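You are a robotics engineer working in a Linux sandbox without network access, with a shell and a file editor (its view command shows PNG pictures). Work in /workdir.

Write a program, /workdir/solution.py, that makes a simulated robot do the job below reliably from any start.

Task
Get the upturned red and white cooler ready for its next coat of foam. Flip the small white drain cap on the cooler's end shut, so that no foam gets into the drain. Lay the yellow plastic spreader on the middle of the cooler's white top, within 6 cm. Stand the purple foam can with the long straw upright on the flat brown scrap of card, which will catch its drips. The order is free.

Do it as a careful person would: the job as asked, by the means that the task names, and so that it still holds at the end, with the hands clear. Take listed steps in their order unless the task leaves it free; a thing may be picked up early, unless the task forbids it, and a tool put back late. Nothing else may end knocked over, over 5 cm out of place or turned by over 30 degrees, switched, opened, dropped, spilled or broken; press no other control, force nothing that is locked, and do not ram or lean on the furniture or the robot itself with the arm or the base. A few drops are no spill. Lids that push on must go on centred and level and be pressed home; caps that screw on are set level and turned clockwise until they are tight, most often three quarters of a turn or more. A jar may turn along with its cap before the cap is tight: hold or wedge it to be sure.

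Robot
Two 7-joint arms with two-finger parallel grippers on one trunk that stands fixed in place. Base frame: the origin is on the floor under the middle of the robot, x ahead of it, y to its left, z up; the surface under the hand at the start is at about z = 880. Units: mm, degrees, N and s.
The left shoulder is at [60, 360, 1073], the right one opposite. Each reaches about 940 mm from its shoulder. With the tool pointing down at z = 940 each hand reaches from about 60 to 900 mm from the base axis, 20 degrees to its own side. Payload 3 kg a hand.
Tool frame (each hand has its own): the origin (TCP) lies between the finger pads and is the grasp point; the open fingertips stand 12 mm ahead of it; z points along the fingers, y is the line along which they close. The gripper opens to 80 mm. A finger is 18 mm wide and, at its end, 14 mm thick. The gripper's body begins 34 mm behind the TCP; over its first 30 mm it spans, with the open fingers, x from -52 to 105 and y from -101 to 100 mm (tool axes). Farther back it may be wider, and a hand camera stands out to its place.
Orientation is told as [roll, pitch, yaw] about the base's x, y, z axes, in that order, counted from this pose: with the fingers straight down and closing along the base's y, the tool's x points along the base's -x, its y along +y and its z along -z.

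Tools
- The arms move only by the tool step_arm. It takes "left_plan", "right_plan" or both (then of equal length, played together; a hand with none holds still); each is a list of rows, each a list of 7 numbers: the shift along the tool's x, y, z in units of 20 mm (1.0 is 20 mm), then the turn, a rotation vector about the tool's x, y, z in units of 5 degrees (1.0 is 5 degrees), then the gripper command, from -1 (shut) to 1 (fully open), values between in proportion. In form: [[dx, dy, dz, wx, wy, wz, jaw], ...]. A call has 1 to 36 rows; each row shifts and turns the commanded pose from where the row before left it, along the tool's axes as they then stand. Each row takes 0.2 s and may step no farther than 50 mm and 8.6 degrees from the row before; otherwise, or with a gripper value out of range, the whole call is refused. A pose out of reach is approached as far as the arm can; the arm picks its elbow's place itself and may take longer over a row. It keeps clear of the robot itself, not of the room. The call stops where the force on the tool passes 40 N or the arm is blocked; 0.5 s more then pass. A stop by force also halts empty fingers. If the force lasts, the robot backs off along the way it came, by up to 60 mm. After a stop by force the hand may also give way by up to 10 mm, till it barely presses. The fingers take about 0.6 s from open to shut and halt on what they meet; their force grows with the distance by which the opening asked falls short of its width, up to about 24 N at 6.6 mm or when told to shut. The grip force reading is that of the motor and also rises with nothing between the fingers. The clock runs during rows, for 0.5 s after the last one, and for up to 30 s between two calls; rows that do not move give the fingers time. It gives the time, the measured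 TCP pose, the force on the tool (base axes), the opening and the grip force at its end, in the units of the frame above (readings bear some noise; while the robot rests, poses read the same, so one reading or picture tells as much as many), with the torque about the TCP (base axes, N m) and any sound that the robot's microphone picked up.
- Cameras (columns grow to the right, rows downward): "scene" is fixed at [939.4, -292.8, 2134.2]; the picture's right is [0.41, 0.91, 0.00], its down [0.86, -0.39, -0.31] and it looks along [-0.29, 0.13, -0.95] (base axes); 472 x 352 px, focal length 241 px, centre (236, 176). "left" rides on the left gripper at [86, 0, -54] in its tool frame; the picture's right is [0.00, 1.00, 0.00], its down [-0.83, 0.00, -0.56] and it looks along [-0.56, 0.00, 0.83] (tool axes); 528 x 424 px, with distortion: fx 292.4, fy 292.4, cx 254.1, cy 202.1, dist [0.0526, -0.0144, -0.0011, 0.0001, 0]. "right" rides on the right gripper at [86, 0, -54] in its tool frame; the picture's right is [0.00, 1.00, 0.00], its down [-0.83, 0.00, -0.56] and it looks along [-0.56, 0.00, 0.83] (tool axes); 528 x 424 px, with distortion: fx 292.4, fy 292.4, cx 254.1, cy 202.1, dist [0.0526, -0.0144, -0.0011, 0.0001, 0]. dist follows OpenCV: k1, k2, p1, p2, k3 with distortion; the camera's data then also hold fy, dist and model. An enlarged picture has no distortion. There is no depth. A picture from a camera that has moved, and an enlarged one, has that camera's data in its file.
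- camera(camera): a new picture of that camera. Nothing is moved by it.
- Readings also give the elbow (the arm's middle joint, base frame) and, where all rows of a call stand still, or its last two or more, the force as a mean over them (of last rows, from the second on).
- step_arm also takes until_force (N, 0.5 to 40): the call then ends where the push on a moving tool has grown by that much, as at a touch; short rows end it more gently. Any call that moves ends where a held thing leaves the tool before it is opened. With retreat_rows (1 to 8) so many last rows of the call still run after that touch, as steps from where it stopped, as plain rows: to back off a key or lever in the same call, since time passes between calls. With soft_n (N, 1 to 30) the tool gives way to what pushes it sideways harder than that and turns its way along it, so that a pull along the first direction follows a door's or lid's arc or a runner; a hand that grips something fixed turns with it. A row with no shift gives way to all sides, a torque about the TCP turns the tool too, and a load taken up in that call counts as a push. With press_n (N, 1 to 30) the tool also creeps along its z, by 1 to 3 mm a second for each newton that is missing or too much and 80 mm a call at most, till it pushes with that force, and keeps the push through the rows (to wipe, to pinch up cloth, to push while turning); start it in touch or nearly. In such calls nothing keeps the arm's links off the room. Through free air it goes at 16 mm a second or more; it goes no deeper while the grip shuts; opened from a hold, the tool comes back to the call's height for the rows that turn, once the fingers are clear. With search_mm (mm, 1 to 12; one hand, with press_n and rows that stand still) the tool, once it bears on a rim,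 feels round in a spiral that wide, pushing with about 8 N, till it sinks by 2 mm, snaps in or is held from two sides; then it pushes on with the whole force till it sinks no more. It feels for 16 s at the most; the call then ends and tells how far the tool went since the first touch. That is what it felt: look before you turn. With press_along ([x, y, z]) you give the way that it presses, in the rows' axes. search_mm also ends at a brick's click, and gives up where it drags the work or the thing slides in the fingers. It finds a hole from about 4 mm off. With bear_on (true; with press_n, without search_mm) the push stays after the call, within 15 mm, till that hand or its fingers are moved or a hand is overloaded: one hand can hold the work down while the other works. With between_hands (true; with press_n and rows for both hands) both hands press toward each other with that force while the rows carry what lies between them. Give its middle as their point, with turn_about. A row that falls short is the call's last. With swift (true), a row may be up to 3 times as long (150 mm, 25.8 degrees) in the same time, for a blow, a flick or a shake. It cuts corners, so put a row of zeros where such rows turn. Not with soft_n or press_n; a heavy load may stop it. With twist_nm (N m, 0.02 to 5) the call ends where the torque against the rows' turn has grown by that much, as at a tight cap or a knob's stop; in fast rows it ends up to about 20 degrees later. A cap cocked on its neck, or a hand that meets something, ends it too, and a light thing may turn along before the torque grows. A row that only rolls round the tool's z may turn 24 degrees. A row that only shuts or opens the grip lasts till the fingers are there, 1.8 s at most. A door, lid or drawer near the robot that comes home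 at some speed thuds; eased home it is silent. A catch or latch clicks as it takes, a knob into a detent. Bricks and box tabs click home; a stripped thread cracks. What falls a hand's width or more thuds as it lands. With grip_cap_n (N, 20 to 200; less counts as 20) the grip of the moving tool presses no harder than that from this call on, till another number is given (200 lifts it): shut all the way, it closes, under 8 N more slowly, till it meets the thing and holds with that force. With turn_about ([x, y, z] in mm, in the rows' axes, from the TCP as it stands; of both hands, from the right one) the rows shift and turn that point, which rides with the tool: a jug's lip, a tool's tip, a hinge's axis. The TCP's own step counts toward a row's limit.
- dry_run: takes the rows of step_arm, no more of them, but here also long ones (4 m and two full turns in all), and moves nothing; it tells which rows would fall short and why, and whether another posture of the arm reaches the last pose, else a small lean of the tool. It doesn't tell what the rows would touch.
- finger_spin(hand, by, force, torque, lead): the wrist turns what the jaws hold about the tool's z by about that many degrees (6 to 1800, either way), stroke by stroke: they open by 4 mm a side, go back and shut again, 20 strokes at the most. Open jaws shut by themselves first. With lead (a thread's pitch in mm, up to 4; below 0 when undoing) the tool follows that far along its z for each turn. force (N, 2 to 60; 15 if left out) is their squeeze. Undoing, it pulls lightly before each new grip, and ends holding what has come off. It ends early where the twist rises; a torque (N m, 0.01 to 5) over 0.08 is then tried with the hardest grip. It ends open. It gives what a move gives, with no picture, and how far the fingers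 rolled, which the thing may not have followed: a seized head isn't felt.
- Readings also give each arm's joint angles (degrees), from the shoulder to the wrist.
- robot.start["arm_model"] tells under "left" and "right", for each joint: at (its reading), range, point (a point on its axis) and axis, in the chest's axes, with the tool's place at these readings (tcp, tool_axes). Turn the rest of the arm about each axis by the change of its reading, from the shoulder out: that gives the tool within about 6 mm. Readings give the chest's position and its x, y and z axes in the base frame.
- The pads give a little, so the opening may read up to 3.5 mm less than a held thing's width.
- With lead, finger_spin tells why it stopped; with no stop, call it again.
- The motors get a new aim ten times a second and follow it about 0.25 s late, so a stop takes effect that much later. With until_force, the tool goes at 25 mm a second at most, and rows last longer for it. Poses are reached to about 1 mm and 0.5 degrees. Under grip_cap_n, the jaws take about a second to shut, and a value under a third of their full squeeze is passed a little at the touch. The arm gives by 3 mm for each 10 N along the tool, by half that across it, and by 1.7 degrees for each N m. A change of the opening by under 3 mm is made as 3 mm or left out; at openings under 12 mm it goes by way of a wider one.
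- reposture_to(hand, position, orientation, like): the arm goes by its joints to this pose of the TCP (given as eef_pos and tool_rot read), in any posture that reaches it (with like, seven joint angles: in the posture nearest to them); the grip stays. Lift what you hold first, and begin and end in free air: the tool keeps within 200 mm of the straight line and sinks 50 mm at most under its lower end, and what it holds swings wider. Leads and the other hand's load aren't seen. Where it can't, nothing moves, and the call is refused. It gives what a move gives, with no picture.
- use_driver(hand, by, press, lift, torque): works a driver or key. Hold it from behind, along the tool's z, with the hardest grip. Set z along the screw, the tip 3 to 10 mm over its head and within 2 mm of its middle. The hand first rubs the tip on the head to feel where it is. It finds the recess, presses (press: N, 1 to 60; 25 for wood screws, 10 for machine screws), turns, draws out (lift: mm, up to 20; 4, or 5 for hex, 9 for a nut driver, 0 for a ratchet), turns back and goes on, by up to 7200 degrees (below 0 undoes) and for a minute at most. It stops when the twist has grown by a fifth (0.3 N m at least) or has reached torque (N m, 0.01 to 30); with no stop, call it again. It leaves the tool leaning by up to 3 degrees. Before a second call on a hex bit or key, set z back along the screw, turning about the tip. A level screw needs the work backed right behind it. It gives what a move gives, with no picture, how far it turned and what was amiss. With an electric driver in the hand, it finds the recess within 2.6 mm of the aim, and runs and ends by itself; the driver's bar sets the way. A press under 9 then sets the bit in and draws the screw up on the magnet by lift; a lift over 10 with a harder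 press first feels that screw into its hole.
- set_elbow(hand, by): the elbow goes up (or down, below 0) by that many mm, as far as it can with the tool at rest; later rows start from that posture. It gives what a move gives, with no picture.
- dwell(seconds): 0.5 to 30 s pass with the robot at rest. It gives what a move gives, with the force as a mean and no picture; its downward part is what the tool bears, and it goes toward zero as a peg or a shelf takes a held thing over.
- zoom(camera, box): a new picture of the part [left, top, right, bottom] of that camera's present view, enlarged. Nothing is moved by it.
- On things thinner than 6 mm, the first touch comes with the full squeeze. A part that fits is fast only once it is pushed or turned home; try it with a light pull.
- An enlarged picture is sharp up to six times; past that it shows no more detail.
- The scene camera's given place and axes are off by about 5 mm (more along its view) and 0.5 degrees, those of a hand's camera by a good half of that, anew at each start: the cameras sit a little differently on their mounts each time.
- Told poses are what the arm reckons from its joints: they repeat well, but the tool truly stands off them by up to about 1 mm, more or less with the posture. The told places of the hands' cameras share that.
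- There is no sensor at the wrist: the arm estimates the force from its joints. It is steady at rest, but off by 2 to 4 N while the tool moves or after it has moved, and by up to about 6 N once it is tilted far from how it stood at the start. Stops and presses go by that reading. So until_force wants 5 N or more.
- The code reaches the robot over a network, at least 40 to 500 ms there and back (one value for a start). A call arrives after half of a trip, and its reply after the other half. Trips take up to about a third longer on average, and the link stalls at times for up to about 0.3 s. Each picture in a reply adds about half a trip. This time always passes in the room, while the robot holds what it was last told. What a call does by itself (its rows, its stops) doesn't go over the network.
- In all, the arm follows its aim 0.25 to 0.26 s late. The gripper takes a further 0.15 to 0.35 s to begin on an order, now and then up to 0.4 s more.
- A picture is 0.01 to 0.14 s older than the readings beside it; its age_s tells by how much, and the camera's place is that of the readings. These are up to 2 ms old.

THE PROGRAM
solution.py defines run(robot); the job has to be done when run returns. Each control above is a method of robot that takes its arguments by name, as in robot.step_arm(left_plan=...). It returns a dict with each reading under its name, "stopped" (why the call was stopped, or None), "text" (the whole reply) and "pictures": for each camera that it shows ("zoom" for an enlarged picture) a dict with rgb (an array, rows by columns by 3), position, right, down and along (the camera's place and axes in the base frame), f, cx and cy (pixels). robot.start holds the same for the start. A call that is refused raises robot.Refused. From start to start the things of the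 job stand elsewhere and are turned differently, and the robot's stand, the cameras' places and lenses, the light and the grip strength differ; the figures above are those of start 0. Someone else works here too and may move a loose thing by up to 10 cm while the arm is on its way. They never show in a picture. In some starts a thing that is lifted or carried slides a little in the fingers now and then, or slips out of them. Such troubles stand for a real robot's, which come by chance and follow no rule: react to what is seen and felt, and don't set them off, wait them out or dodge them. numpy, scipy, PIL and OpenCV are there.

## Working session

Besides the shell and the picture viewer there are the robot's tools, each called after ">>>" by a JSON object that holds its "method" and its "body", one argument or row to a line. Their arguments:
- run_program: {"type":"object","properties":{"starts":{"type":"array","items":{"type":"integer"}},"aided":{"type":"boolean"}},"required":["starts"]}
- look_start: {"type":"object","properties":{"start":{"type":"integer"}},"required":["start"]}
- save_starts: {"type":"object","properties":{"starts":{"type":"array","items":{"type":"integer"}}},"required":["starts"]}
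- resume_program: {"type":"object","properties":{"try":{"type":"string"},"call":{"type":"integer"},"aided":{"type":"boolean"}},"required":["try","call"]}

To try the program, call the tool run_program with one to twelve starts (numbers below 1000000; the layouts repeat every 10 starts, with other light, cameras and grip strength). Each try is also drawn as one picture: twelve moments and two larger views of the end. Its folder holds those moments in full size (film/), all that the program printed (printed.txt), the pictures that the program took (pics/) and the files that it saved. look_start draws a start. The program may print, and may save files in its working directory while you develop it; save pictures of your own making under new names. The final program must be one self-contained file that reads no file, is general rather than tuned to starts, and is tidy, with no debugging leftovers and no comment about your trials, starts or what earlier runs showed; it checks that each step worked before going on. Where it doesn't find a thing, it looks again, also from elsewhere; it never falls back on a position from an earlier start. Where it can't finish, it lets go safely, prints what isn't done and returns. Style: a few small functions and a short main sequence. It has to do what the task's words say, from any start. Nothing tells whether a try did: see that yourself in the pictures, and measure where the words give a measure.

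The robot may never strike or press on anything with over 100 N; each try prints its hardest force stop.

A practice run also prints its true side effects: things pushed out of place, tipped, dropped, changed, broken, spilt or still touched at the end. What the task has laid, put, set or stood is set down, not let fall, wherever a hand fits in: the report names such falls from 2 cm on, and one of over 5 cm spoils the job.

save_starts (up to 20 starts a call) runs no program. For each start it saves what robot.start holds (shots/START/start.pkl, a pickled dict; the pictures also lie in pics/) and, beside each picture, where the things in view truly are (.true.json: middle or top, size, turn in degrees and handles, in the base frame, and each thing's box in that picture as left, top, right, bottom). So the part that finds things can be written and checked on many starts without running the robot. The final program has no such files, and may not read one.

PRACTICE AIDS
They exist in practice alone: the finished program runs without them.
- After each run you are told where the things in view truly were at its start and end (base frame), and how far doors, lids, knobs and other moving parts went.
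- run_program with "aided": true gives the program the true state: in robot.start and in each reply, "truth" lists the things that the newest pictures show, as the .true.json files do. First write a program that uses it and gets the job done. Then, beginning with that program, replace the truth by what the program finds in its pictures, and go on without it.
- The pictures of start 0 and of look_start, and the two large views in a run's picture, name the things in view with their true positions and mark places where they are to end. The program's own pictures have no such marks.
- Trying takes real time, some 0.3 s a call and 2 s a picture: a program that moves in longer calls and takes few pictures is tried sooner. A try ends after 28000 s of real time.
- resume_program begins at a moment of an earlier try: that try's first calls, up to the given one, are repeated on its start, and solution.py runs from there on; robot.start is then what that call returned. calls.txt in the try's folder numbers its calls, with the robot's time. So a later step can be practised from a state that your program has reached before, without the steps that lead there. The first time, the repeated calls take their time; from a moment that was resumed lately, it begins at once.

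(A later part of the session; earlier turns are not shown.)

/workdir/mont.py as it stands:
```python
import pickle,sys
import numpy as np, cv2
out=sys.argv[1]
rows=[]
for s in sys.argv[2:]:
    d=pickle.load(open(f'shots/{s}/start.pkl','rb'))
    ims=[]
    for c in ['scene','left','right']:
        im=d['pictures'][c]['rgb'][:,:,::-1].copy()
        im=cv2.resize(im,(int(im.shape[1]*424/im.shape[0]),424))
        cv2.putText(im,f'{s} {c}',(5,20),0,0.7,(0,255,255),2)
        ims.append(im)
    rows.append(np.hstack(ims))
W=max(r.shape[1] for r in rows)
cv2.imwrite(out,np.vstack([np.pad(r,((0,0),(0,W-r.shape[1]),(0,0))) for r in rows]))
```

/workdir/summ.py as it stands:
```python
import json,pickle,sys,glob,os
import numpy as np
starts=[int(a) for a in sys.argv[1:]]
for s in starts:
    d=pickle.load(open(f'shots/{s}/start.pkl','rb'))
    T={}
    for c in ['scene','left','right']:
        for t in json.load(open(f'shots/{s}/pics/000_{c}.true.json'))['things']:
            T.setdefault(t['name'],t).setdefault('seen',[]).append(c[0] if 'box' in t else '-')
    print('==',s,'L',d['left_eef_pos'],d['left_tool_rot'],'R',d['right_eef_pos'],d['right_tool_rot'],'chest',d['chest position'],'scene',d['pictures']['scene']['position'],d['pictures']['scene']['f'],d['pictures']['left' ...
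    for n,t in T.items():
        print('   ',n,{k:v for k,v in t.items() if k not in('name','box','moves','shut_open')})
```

View /workdir/view/m0.png

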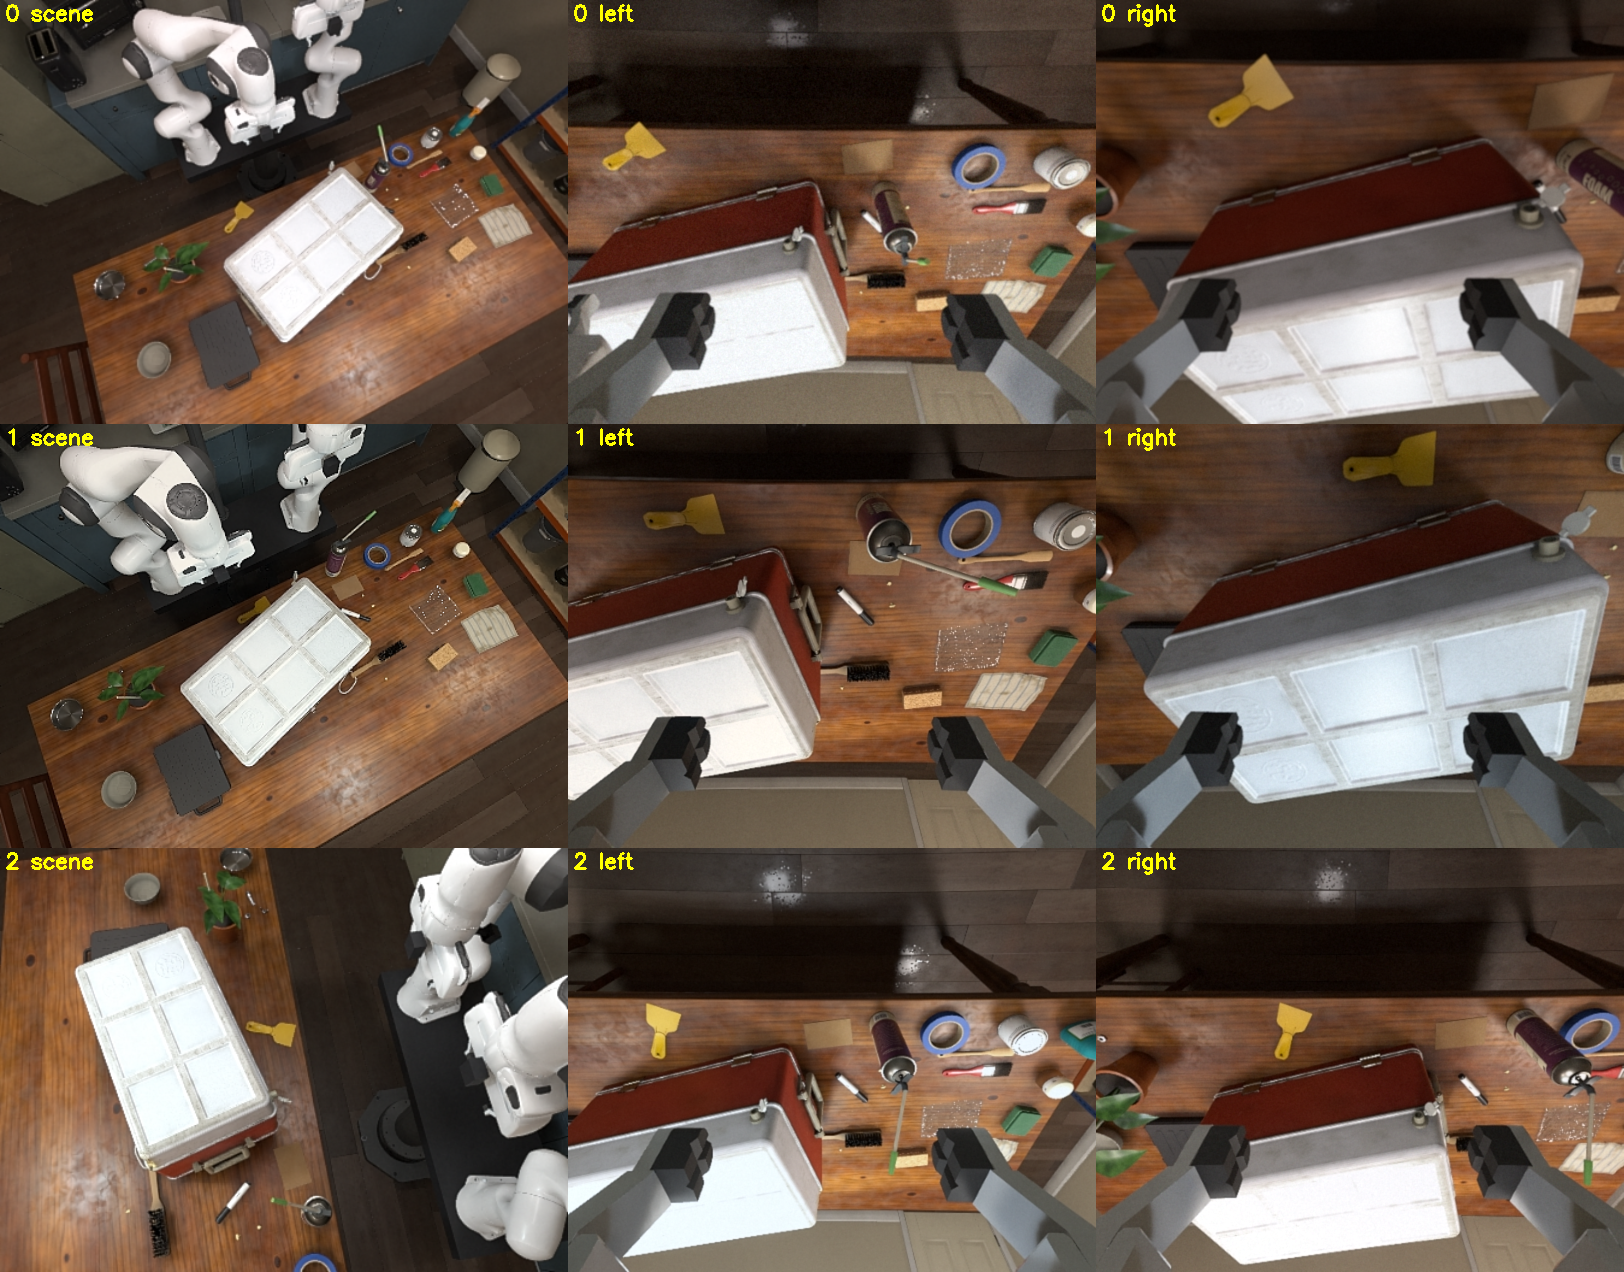

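View /workdir/view/m1.png

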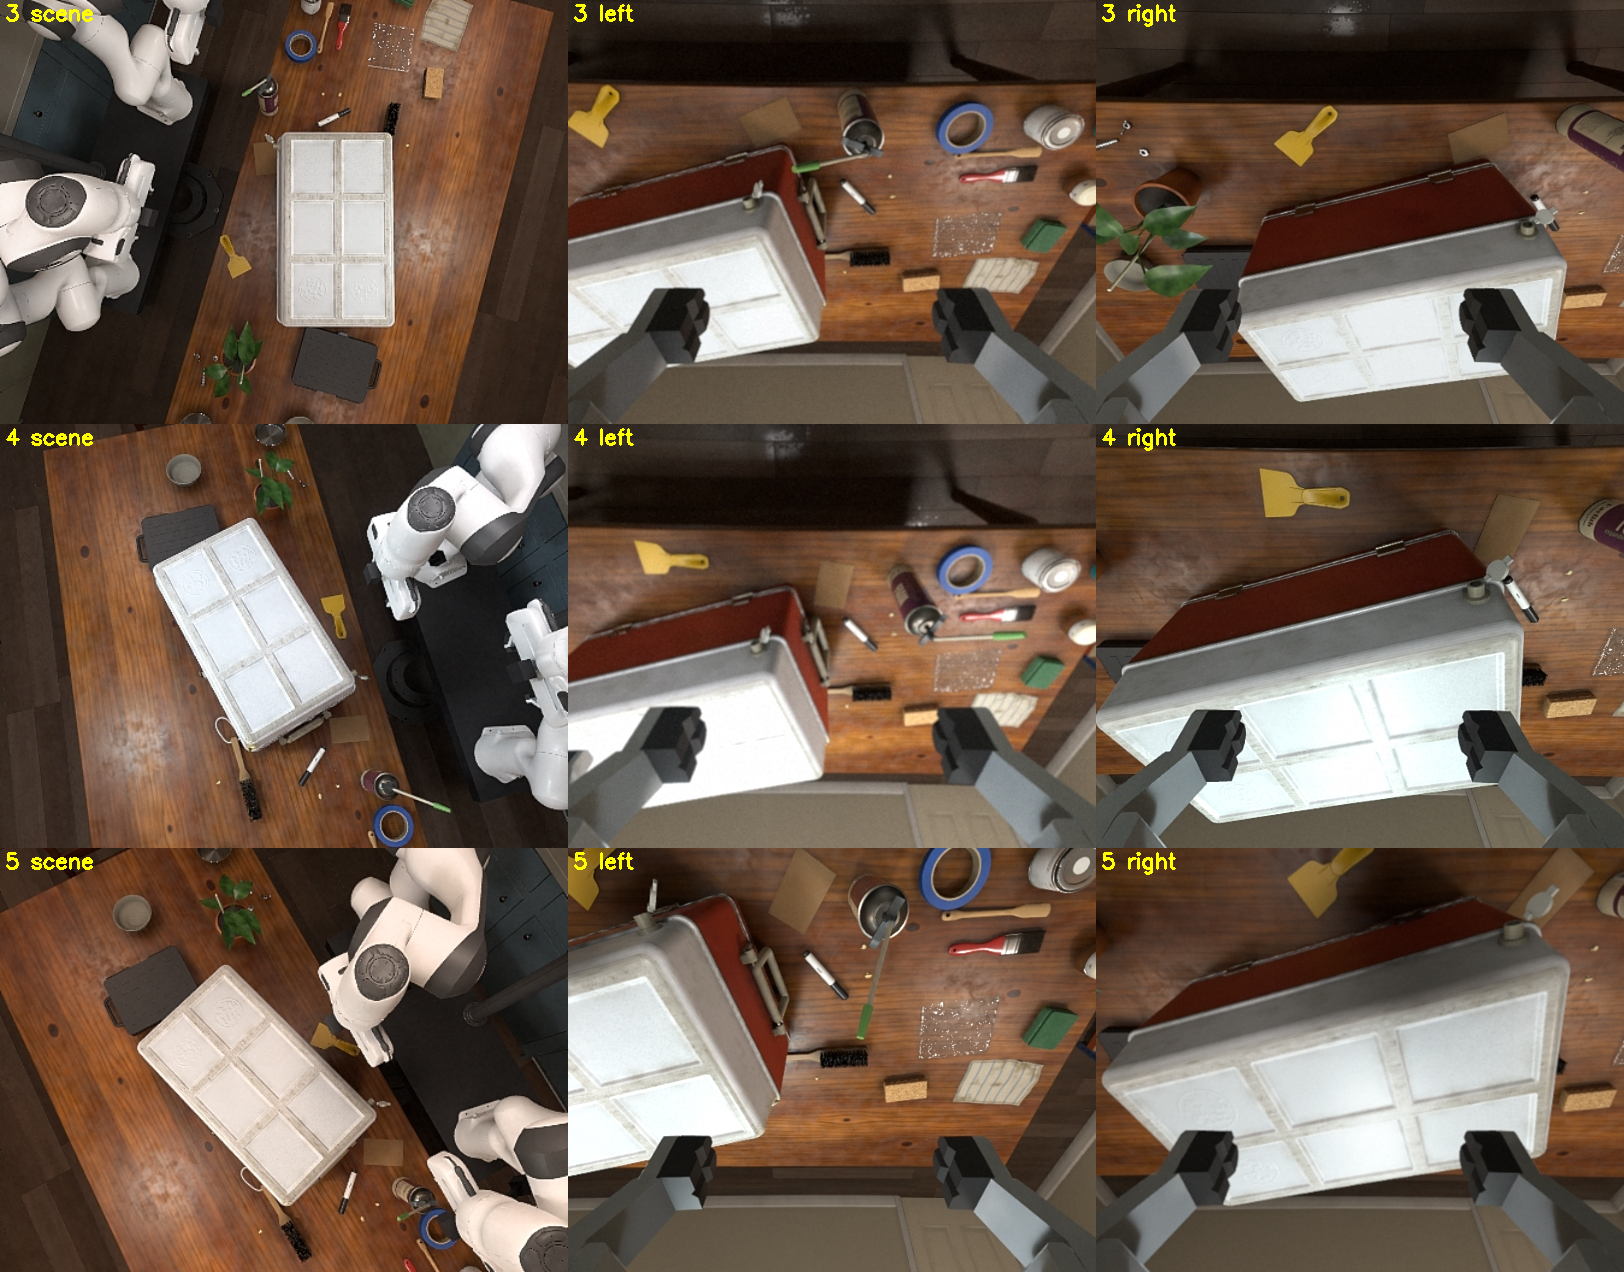

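View /workdir/view/m2.png

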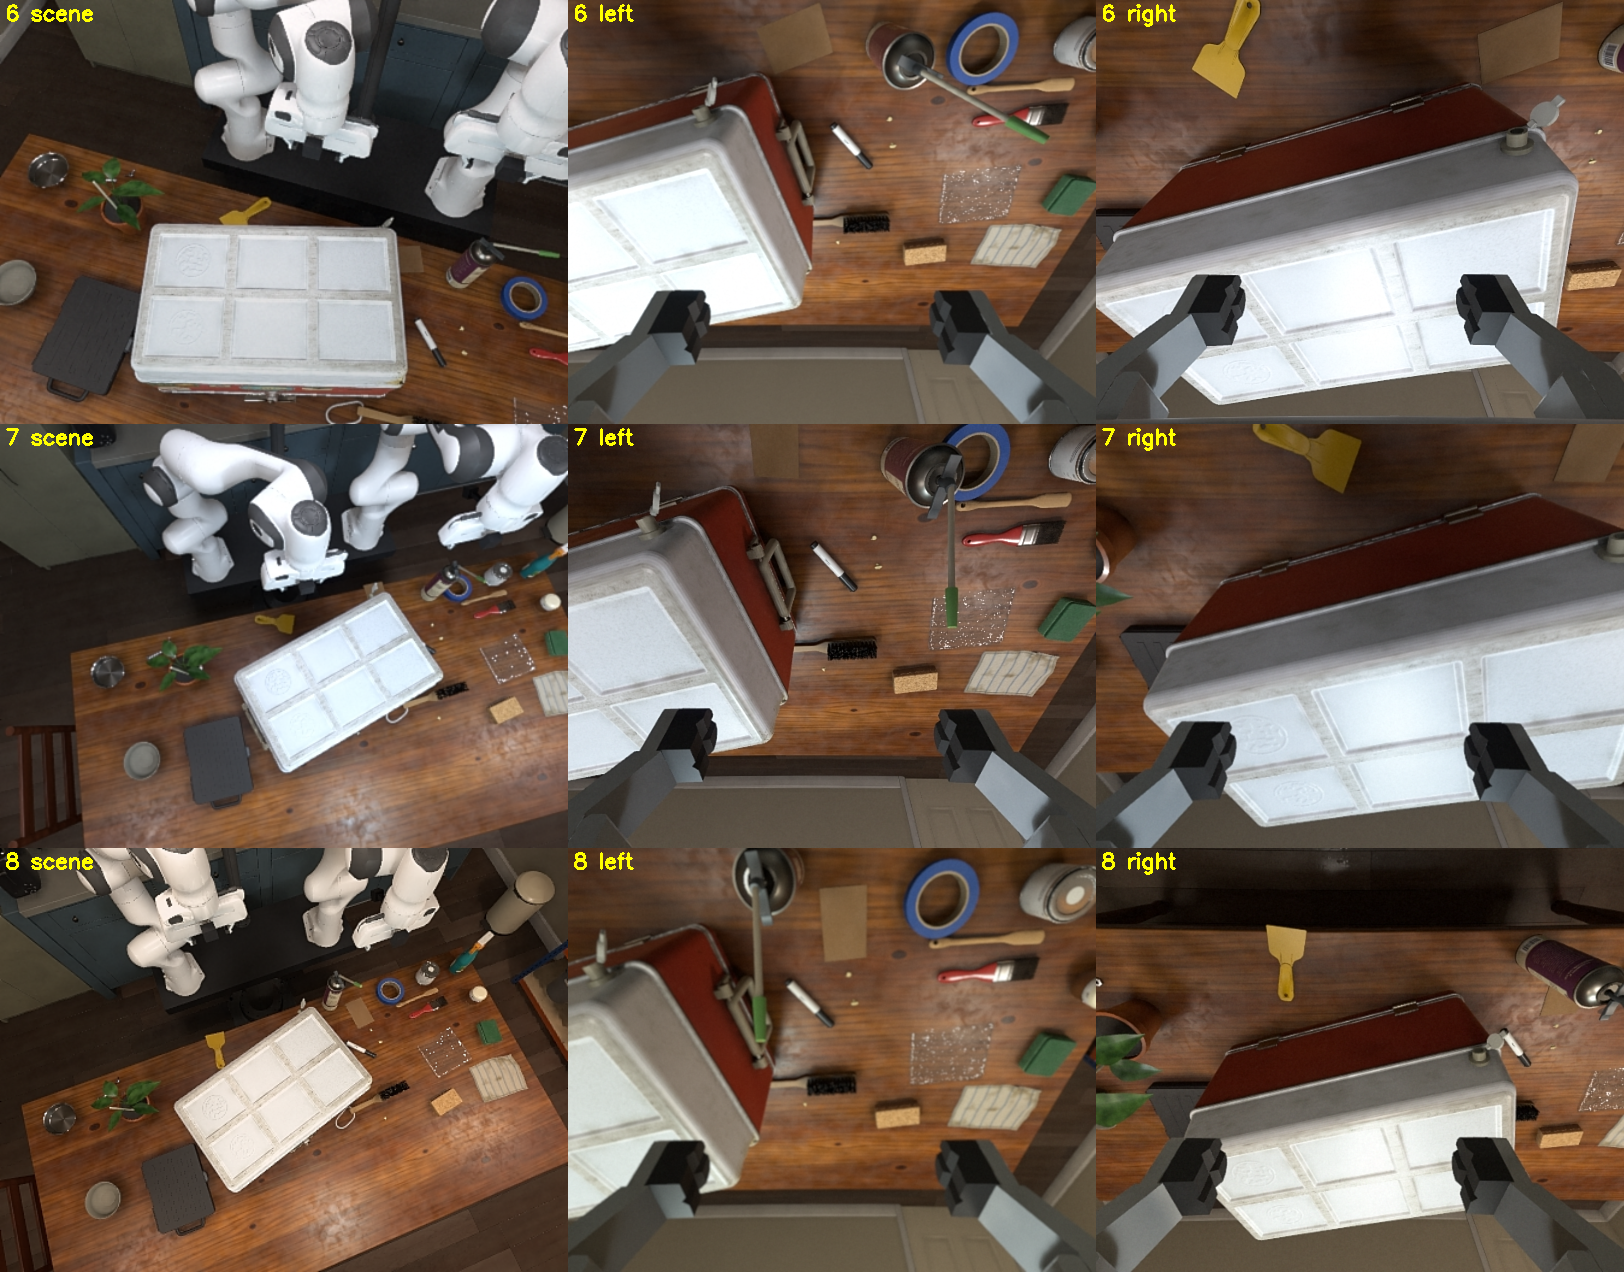

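View /workdir/view/m3.png

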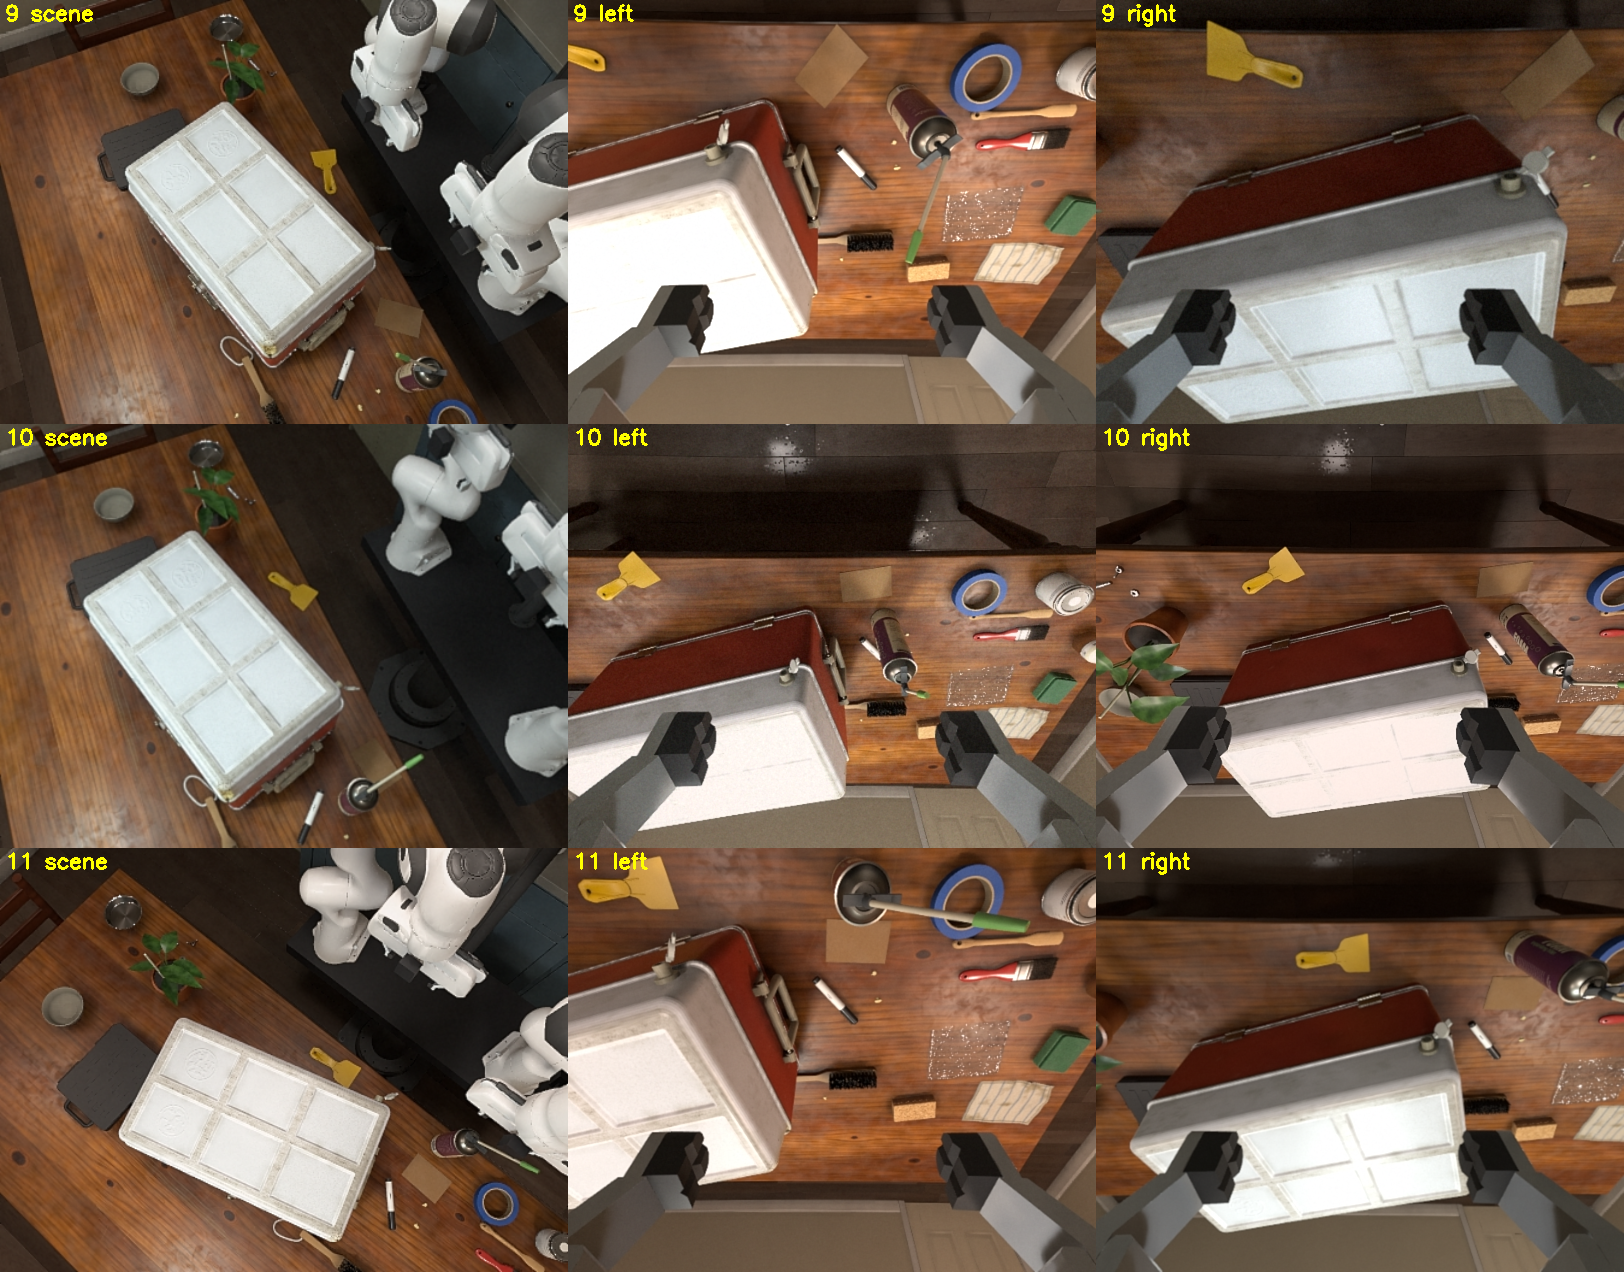

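```bash
cd /workdir
cat > base.py <<'E'
import numpy as np, cv2, pickle
from scipy.spatial.transform import Rotation as Rot
DOWN = np.diag([-1.0, 1.0, -1.0])
CAM_AT = np.array([86.0, 0, -54])
CAM_ALONG = np.array([-0.5634, 0, 0.8262])
def unit(v):
    v=np.asarray(v,float); return v/np.linalg.norm(v)
def rot(axis, deg): return Rot.from_rotvec(unit(axis)*np.radians(deg)).as_matrix()
class Bot:
    def __init__(s, robot):
        s.r=robot; s.last=robot.start; s.jaw={'left':1,'right':1}; s.n=0
    def pose(s,h):
        return np.array(s.last[h+'_eef_pos']), Rot.from_euler('xyz',s.last[h+'_tool_rot'],degrees=True).as_matrix()@DOWN
    def rows(s,h,p1,R1,step=40,turn=7.5):
        p,R=s.pose(h)
        w=Rot.from_matrix(R.T@R1).as_rotvec()
        n=int(max(1,np.ceil(np.linalg.norm(p1-p)/step),np.ceil(np.degrees(np.linalg.norm(w))/turn)))
        out=[]
        for i in range(n):
            Ri=R@Rot.from_rotvec(w*i/n).as_matrix()
            out.append([*(Ri.T@(p1-p)/n/20),*(np.degrees(w)/n/5),s.jaw[h]])
        return [[float(x) for x in r] for r in out]
    def go(s,h,p1,R1,step=40,turn=7.5,**kw):
        rows=s.rows(h,np.array(p1,float),R1,step,turn)
        for i in range(0,len(rows),36):
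            s.last=s.r.step_arm(**{h+'_plan':rows[i:i+36]},**kw)
            if s.last['stopped']: break
        p,R=s.pose(h)
        print('go',h,np.round(p1),'err',np.round(p-p1,1),round(np.degrees(Rot.from_matrix(R.T@R1).magnitude()),1),s.last['stopped'],'F',s.last[h+'_ft_force'],'q',s.last[h+'_joint angles'],list(s.last['pictures']))
        return s.last
    def aim(s,h,target,dist,az,el,flip=False):
        """camera at dist from target, looking along azimuth az, el below horizon"""
        a=np.array([np.cos(np.radians(az))*np.cos(np.radians(el)),np.sin(np.radians(az))*np.cos(np.radians(el)),-np.sin(np.radians(el))])
        y=np.array([-np.sin(np.radians(az)),np.cos(np.radians(az)),0])*(-1 if flip else 1)
        W=np.column_stack([np.cross(y,a),y,a]); T=np.column_stack([np.cross([0,1,0],CAM_ALONG),[0,1,0],CAM_ALONG])
        R=W@T.T
        return np.array(target)-dist*a-R@CAM_AT,R
def project(pic,P):
    d=np.atleast_2d(P)-pic['position']
    z=d@pic['along']; x=d@pic['right']/z; y=d@pic['down']/z
    if 'dist' in pic:
        k1,k2,p1,p2,k3=pic['dist']; r2=x*x+y*y; g=1+k1*r2+k2*r2*r2+k3*r2**3
        x,y=x*g+2*p1*x*y+p2*(r2+2*x*x),y*g+p1*(r2+2*y*y)+2*p2*x*y
    return np.stack([pic['cx']+pic['f']*x,pic['cy']+pic.get('fy',pic['f'])*y],-1)
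def truth(rep,name):
    for t in rep['truth'] if isinstance(rep['truth'],list) else rep['truth']['things']:
        if t['name']==name: return t
E
cat > exp1.py <<'E'
def run(robot):
    b=Bot(robot)
    print(robot.start['truth'])
    piv=np.array(truth(robot.start,'drain cap')['pivot'])
    sp=np.array(truth(robot.start,'plastic spreader')['centre'])
    saved=[]
    def zoom(h,P,half):
        pic=b.last['pictures'].get(h) or robot.camera(camera=h)['pictures'][h]
        u,v=project(pic,P)[0]
        z=robot.zoom(camera=h,box=[int(u-half),int(v-half),int(u+half),int(v+half)])
        saved.append((h,pic,z['pictures']['zoom']))
        print({k:(v if k!='rgb' else v.shape) for k,v in z['pictures']['zoom'].items()})
    p,R=b.aim('right',piv,200,30,55)
    b.go('right',p+[0,0,60],R); r=b.go('right',p,R); print(r['text']); print(r.keys())
    zoom('right',piv,50)
    p,R=b.aim('right',piv,190,16,25)
    b.go('right',p,R); zoom('right',piv,50)
    p,R=b.aim('right',piv,190,60,25)
    b.go('right',p,R); zoom('right',piv,50)
    p,R=b.aim('right',sp,260,0,70)
    b.go('right',[400,-200,1250],R)
    b.go('right',p,R); zoom('right',sp,100)
    p,R=b.aim('left',piv,200,-10,80)
    b.go('left',p+[0,0,60],R);b.go('left',p,R); zoom('left',piv,50)
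    p,R=b.aim('left',piv,200,-40,50)
    b.go('left',p,R); zoom('left',piv,50)
    pickle.dump(saved,open('saved.pkl','wb'))
E
cat base.py exp1.py > solution.py
```

```text
(no output)
```

>>> {"method": "run_program", "body": {
  "starts": [2],
  "aided": true
}}

```text
start 2: the program ran to its end; ended at 23 s after 21 calls; force stops 0; side effects: none; picture: runs/002_start2/film.png
truly, at the start (base frame, mm): drain cap middle [612.0, 35.0, 1132.0], turned to 132.0 degrees (shut 0.0, open 140.0); plastic spreader middle [610.0, -262.0, 884.0], turned 158.0 degrees; steel-belted cooler middle [869.0, -164.0, 1052.0], turned 106.0 degrees; expanding foam can middle [576.0, 295.0, 987.0], turned 160.0 degrees; scrap card middle [609.0, 161.0, 881.0], turned -81.0 degrees
truly, at the end (base frame, mm): drain cap middle [612.0, 35.0, 1132.0], turned to 132.0 degrees (shut 0.0, open 140.0); plastic spreader middle [610.0, -262.0, 884.0], turned 158.0 degrees; steel-belted cooler middle [869.0, -164.0, 1052.0], turned 106.0 degrees; expanding foam can middle [576.0, 295.0, 987.0], turned 160.0 degrees; scrap card middle [609.0, 161.0, 881.0], turned -81.0 degrees; straw tip middle [661.0, 265.0, 1218.0], slid to 0.0 (shut 0.0, open 8.0); foam trigger middle [593.0, 289.0, 1133.0], slid to -0.0 (shut 0.0, open 4.0); cooler lid middle [867.0, -165.0, 895.0], turned to -0.0 degrees (shut 0.0, open 100.0); drain end carrying handle middle [784.0, 123.0, 942.0], turned to -0.0 degrees (shut 0.0, open 168.0); pot plant middle [690.0, -622.0, 1027.0], turned 90.0 degrees; marker pen middle [787.0, 231.0, 889.0], turned 42.0 degrees
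truly, parts that move: drain cap turns from 0 (shut) to 140 (open) degrees: 132 at the start, 132 to 132 on the way, 132 at the end; straw tip slides from 0 (shut) to 8 (open) mm: 0 at the start, 0 to 0 on the way, 0 at the end; foam trigger slides from 0 (shut) to 4 (open) mm: -0 at the start, -0 to -0 on the way, -0 at the end; drain end carrying handle turns from 0 (shut) to 168 (open) degrees: -0 at the start, -0 to -0 on the way, -0 at the end; cooler lid turns from 0 (shut) to 100 (open) degrees: -0 at the start, -0 to -0 on the way, -0 at the end
n about the tool's z of", 'chest position', 'chest axes', 'truth', 'pictures'])
{'position': array([ 524.2,  -30.1, 1293.9]), 'right': array([-0.5004,  0.8658,  0.0009]), 'down': array([0.708 , 0.4086, 0.5761]), 'along': array([ 0.4984,  0.2889, -0.8174]), 'f': 1244.8, 'cx': 268.5, 'cy': 217.0, 'age_s': 0.098, 'rgb': (425, 528, 3)}
go right [ 555.    8. 1208.] err [0.8 0.2 0. ] 0.4 None F [2.9, 1.7, -0.4] q [30.1, -5.4, 8.2, 114.4, -15.3, 43.4, 31.4] []
{'position': array([ 458.4,  -19.8, 1211. ]), 'right': array([-0.2728,  0.9621,  0.0016]), 'down': array([0.4121, 0.1154, 0.9039]), 'along': array([ 0.8694,  0.2472, -0.4279]), 'f': 1244.8, 'cx': 264.2, 'cy': 212.7, 'age_s': 0.09, 'rgb': (425, 528, 3)}
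go right [ 588.  -34. 1208.] err [-0.4  0.6  0.6] 0.4 None F [1.3, 2.6, -1.4] q [31.8, -4.0, -3.0, 112.1, 21.0, 47.1, -42.7] []
{'position': array([ 537.1, -122. , 1210.9]), 'right': array([-0.8686,  0.4955, -0.003 ]), 'down': array([0.2081, 0.3702, 0.9054]), 'along': array([ 0.4497,  0.7858, -0.4246]), 'f': 1244.8, 'cx': 268.5, 'cy': 212.7, 'age_s': 0.102, 'rgb': (425, 528, 3)}
go right [ 400 -200 1250] err [-0.1  0.3  0.1] 0.3 None F [0.8, 0.0, -2.0] q [23.1, -23.3, -0.8, 114.5, 5.1, 101.9, 23.1] []
go right [ 591. -262. 1055.] err [-0.2  0.3 -0.8] 0.6 None F [0.7, 0.7, 0.5] q [16.9, 8.3, -7.6, 108.2, 3.4, 78.2, 8.0] []
{'position': array([ 521.6, -261.4, 1127.9]), 'right': array([-0.0029,  1.    , -0.003 ]), 'down': array([0.9424, 0.0036, 0.3344]), 'along': array([ 0.3344, -0.0018, -0.9424]), 'f': 625.0, 'cx': 264.1, 'cy': 208.1, 'age_s': 0.1, 'rgb': (425, 528, 3)}
go left [ 644.   23. 1302.] err [-126.9   44.4   60.7] 10.0 None F [-1.7, 0.7, -1.1] q [28.1, 29.8, 3.6, 27.6, 6.1, 136.4, 29.3] []
go left [ 644.   23. 1242.] err [-120.3   41.7  111. ] 9.2 None F [-1.0, -0.2, -0.7] q [27.1, 31.4, 6.2, 26.6, 4.6, 136.4, 29.1] []
{'position': array([ 456.1,   72.2, 1428.3]), 'right': array([0.1149, 0.9934, 0.0093]), 'down': array([ 0.9416, -0.112 ,  0.3176]), 'along': array([ 0.3165, -0.0277, -0.9482]), 'f': 1250.0, 'cx': 370.6, 'cy': -33.8, 'age_s': 0.114, 'rgb': (425, 528, 3)}
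go left [ 594.   51. 1238.] err [-0.5  0.4 -0.4] 0.3 None F [-1.2, 0.3, 1.0] q [20.2, 7.3, 10.4, 86.3, -0.4, 81.3, -9.5] []
{'position': array([ 523.5,  109.9, 1283.4]), 'right': array([ 6.392e-01,  7.691e-01, -6.000e-04]), 'down': array([ 0.591 , -0.4907,  0.6403]), 'along': array([ 0.4921, -0.4096, -0.7681]), 'f': 1244.8, 'cx': 264.2, 'cy': 204.3, 'age_s': 0.112, 'rgb': (425, 528, 3)}
```

```bash
cd /workdir; ls runs/002_start2 runs/002_start2/*/ | head -80; head -c 4500 runs/002_start2/printed.txt; cat runs/002_start2/calls.txt | cut -c1-150 | head; cat > grid.py <<'E'
import sys,cv2,numpy as np,os
out=sys.argv[1]; n=int(sys.argv[2]); fs=sys.argv[3:]
W=int(os.environ.get('W',528)); H=int(W*424/528)
ims=[]
for f in fs:
    im=cv2.imread(f); s=min(W/im.shape[1],H/im.shape[0]); im=cv2.resize(im,None,fx=s,fy=s,interpolation=cv2.INTER_AREA if s<1 else cv2.INTER_CUBIC)
    c=np.zeros((H,W,3),np.uint8); c[:im.shape[0],:im.shape[1]]=im[:H,:W]
    lab='/'.join(p for p in f.split('/') if p not in('runs','pics','film','view'))[-28:-4]
    cv2.putText(c,lab,(3,14),0,0.45,(0,255,255),1); ims.append(c)
while len(ims)%n: ims.append(np.zeros_like(ims[0]))
cv2.imwrite(out,np.vstack([np.hstack(ims[i:i+n]) for i in range(0,len(ims),n)]))
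E
python3 grid.py view/a.png 3 runs/002_start2/pics/*zoom*.png
```

```text
runs/002_start2:
calls.txt
film
film.png
pics
printed.txt
saved.pkl
solution.py

runs/002_start2/film/:
00_0s.png
01_0s.png
02_5s.png
03_5s.png
04_10s.png
05_10s.png
06_16s.png
07_16s.png
08_23s.png
09_23s.png
10_23s.png
11_23s.png

runs/002_start2/pics/:
000_left.json
000_left.png
000_right.json
000_right.png
000_scene.json
000_scene.png
004_right.json
004_right.png
005_zoom.json
005_zoom.png
007_right.json
007_right.png
008_zoom.json
008_zoom.png
010_right.json
010_right.png
012_zoom.json
012_zoom.png
016_right.json
016_right.png
017_zoom.json
017_zoom.png
020_left.json
020_left.png
021_zoom.json
021_zoom.png
024_left.json
024_left.png
025_zoom.json
025_zoom.png
[{'name': 'drain cap', 'centre': [612.0, 35.0, 1132.0], 'handles': [[599.0, 42.0, 1134.0]], 'moves': 'turns', 'axis': [-0.23, -0.07, -0.97], 'pivot': [623.0, 27.0, 1130.0], 'now': 132.0, 'shut_open': [0.0, 140.0]}, {'name': 'plastic spreader', 'centre': [610.0, -262.0, 884.0], 'size': [153.0, 78.0, 8.0], 'yaw': 158.0, 'tilt': 0, 'foot_top_z': [880.0, 888.0]}, {'name': 'steel-belted cooler', 'centre': [869.0, -164.0, 1052.0], 'size': [611.0, 363.0, 284.0], 'yaw': 106.0, 'tilt': 180, 'foot_top_z': [911.0, 1194.0]}, {'name': 'expanding foam can', 'centre': [576.0, 295.0, 987.0], 'size': [66.0, 66.0, 214.0], 'yaw': 160.0, 'tilt': 0, 'foot_top_z': [880.0, 1093.0]}, {'name': 'scrap card', 'centre': [609.0, 161.0, 881.0], 'size': [120.0, 80.0, 3.0], 'yaw': -81.0, 'tilt': 0, 'foot_top_z': [880.0, 883.0]}]
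go right [ 599.   13. 1301.] err [-0.2 -0.2 -0.3] 0.2 None F [1.7, -1.5, -0.1] q [30.9, 28.8, 7.2, 43.5, -4.0, 107.2, 6.0] []
go right [ 599.   13. 1241.] err [-0.5  0.2  0.4] 0.3 None F [1.0, 1.0, 0.9] q [29.2, 20.0, 7.5, 66.7, -2.6, 92.4, 6.1] []
t: 5.1
left_eef_pos: [303.8, 143.8, 1467.1]
left_tool_rot: [0.0, 0.1, 0.0]
left_ft_force: [-0.3, 0.1, -0.4]
left_moment: [-0.03, -0.04, 0.03]
left_width: 79.9
left_finger_force: 0.0
left_joint angles: [34.1, -21.8, 4.4, 78.9, 2.0, 122.9, 39.3]
left_elbow: [22.1, 377.9, 1396.9]
right_eef_pos: [598.2, 13.2, 1241.3]
right_tool_rot: [0.1, -1.0, 30.0]
right_ft_force: [1.0, 1.0, 0.9]
right_moment: [0.0, 0.01, 0.08]
right_width: 79.9
right_finger_force: 0.0
right_joint angles: [29.2, 20.0, 7.5, 66.7, -2.6, 92.4, 6.1]
right_elbow: [216.0, -260.0, 1342.0]
right joints allow a turn about the tool's z of: [110.0, -220.0]
chest position: [-0.1, -0.1, 1073.2]
chest axes: [[1.0, 0.0, 0.0], [0.0, 1.0, 0.0], [0.0, 0.0, 1.0]]
dict_keys(['stopped', 'text', 't', 'left_eef_pos', 'left_tool_rot', 'left_ft_force', 'left_moment', 'left_width', 'left_finger_force', 'left_joint angles', 'left_elbow', 'right_eef_pos', 'right_tool_rot', 'right_ft_force', 'right_moment', 'right_width', 'right_finger_force', 'right_joint angles', 'right_elbow', "right joints allow a turn about the tool's z of", 'chest position', 'chest axes', 'truth', 'pictures'])
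{'position': array([ 524.2,  -30.1, 1293.9]), 'right': array([-0.5004,  0.8658,  0.0009]), 'down': array([0.708 , 0.4086, 0.5761]), 'along': array([ 0.4984,  0.2889, -0.8174]), 'f': 1244.8, 'cx': 268.5, 'cy': 217.0, 'age_s': 0.098, 'rgb': (425, 528, 3)}
go right [ 555.    8. 1208.] err [0.8 0.2 0. ] 0.4 None F [2.9, 1.7, -0.4] q [30.1, -5.4, 8.2, 114.4, -15.3, 43.4, 31.4] []
{'position': array([ 458.4,  -19.8, 1211. ]), 'right': array([-0.2728,  0.9621,  0.0016]), 'down': array([0.4121, 0.1154, 0.9039]), 'along': array([ 0.8694,  0.2472, -0.4279]), 'f': 1244.8, 'cx': 264.2, 'cy': 212.7, 'age_s': 0.09, 'rgb': (425, 528, 3)}
go right [ 588.  -34. 1208.] err [-0.4  0.6  0.6] 0.4 None F [1.3, 2.6, -1.4] q [31.8, -4.0, -3.0, 112.1, 21.0, 47.1, -42.7] []
{'position': array([ 537.1, -122. , 1210.9]), 'right': array([-0.8686,  0.4955, -0.003 ]), 'down': array([0.2081, 0.3702, 0.9054]), 'along': array([ 0.4497,  0.7858, -0.4246]), 'f': 1244.8, 'cx': 268.5, 'cy': 212.7, 'age_s': 0.102, 'rgb': (425, 528, 3)}
go right [ 400 -200 1250] err [-0.1  0.3  0.1] 0.3 None F [0.8, 0.0, -2.0] q [23.1, -23.3, -0.8, 114.5, 5.1, 101.9, 23.1] []
go right [ 591. -262. 1055.] err [-0.2  0.3 -0.8] 0.6 None F [0.7, 0.7, 0.5] q [16.9, 8.3, -7.6, 108.2, 3.4, 78.2, 8.0] []
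{'position': array([ 521.6, -261.4, 1127.9]), 'right': array([-0.0029,  1.    , -0.003 ]), 'down': array([0.9424, 0.0036, 0.3344]), 'along': array([ 0.3344, -0.0018, -0.9424]), 'f': 625.0, 'cx': 264.1, 'cy': 208.1, 'age_s': 0.1, 'rgb': (425, 528, 3)}
go left [ 644.   23. 1302.] err [-126.9   44.4   60.7] 10.0 None F [-1.7, 0.7, -1.1] q [28.1, 29.8, 3.6, 27.6, 6.1, 136.4, 29.3] []
go left [ 644.   23. 1242.] err [-120.3   41.7  111. ] 9.2 None F [-1.0, -0.2, -0.7] q [27.1, 31.4, 6.2, 26.6, 4.6, 136.4, 29.1] []
{'position': array([ 456.1,   72.2, 1428.3]), 'right': array([0.1149, 0.9934, 0.0093]), 'down': array([ 0.9416, -0.112 ,  0.3176]), 'along': array([ 0.3165, -0.0277, -0.9482]), 'f': 1250.0, 'cx': 370.6, 'cy': -33.8, 'age_s': 0.114, 'rgb': (425, 528, 3)}
go left [ 594.   51. 1238.] err [-0.5  0.4 -0.4] 0.3 None F [-1.2, 0.3, 1.0] q [20.2, 7.3, 10.4, 86.3, -0.4, 81.3, -9.5] []
{'position': array([ 523.5,  109.9, 1283.4]), 'right': array([ 6.392e-01,  7.691e-01, -6.000e-04]), 'down': array([ 0.591 , -0.4907,  0.6403]), 'along'1 3.2 s step_arm
2 5.1 s step_arm
3 5.3 s camera
4 5.6 s zoom
5 7.5 s step_arm
6 7.7 s camera
7 8.0 s zoom
8 10.1 s step_arm
9 10.3 s camera
10 10.7 s zoom
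```

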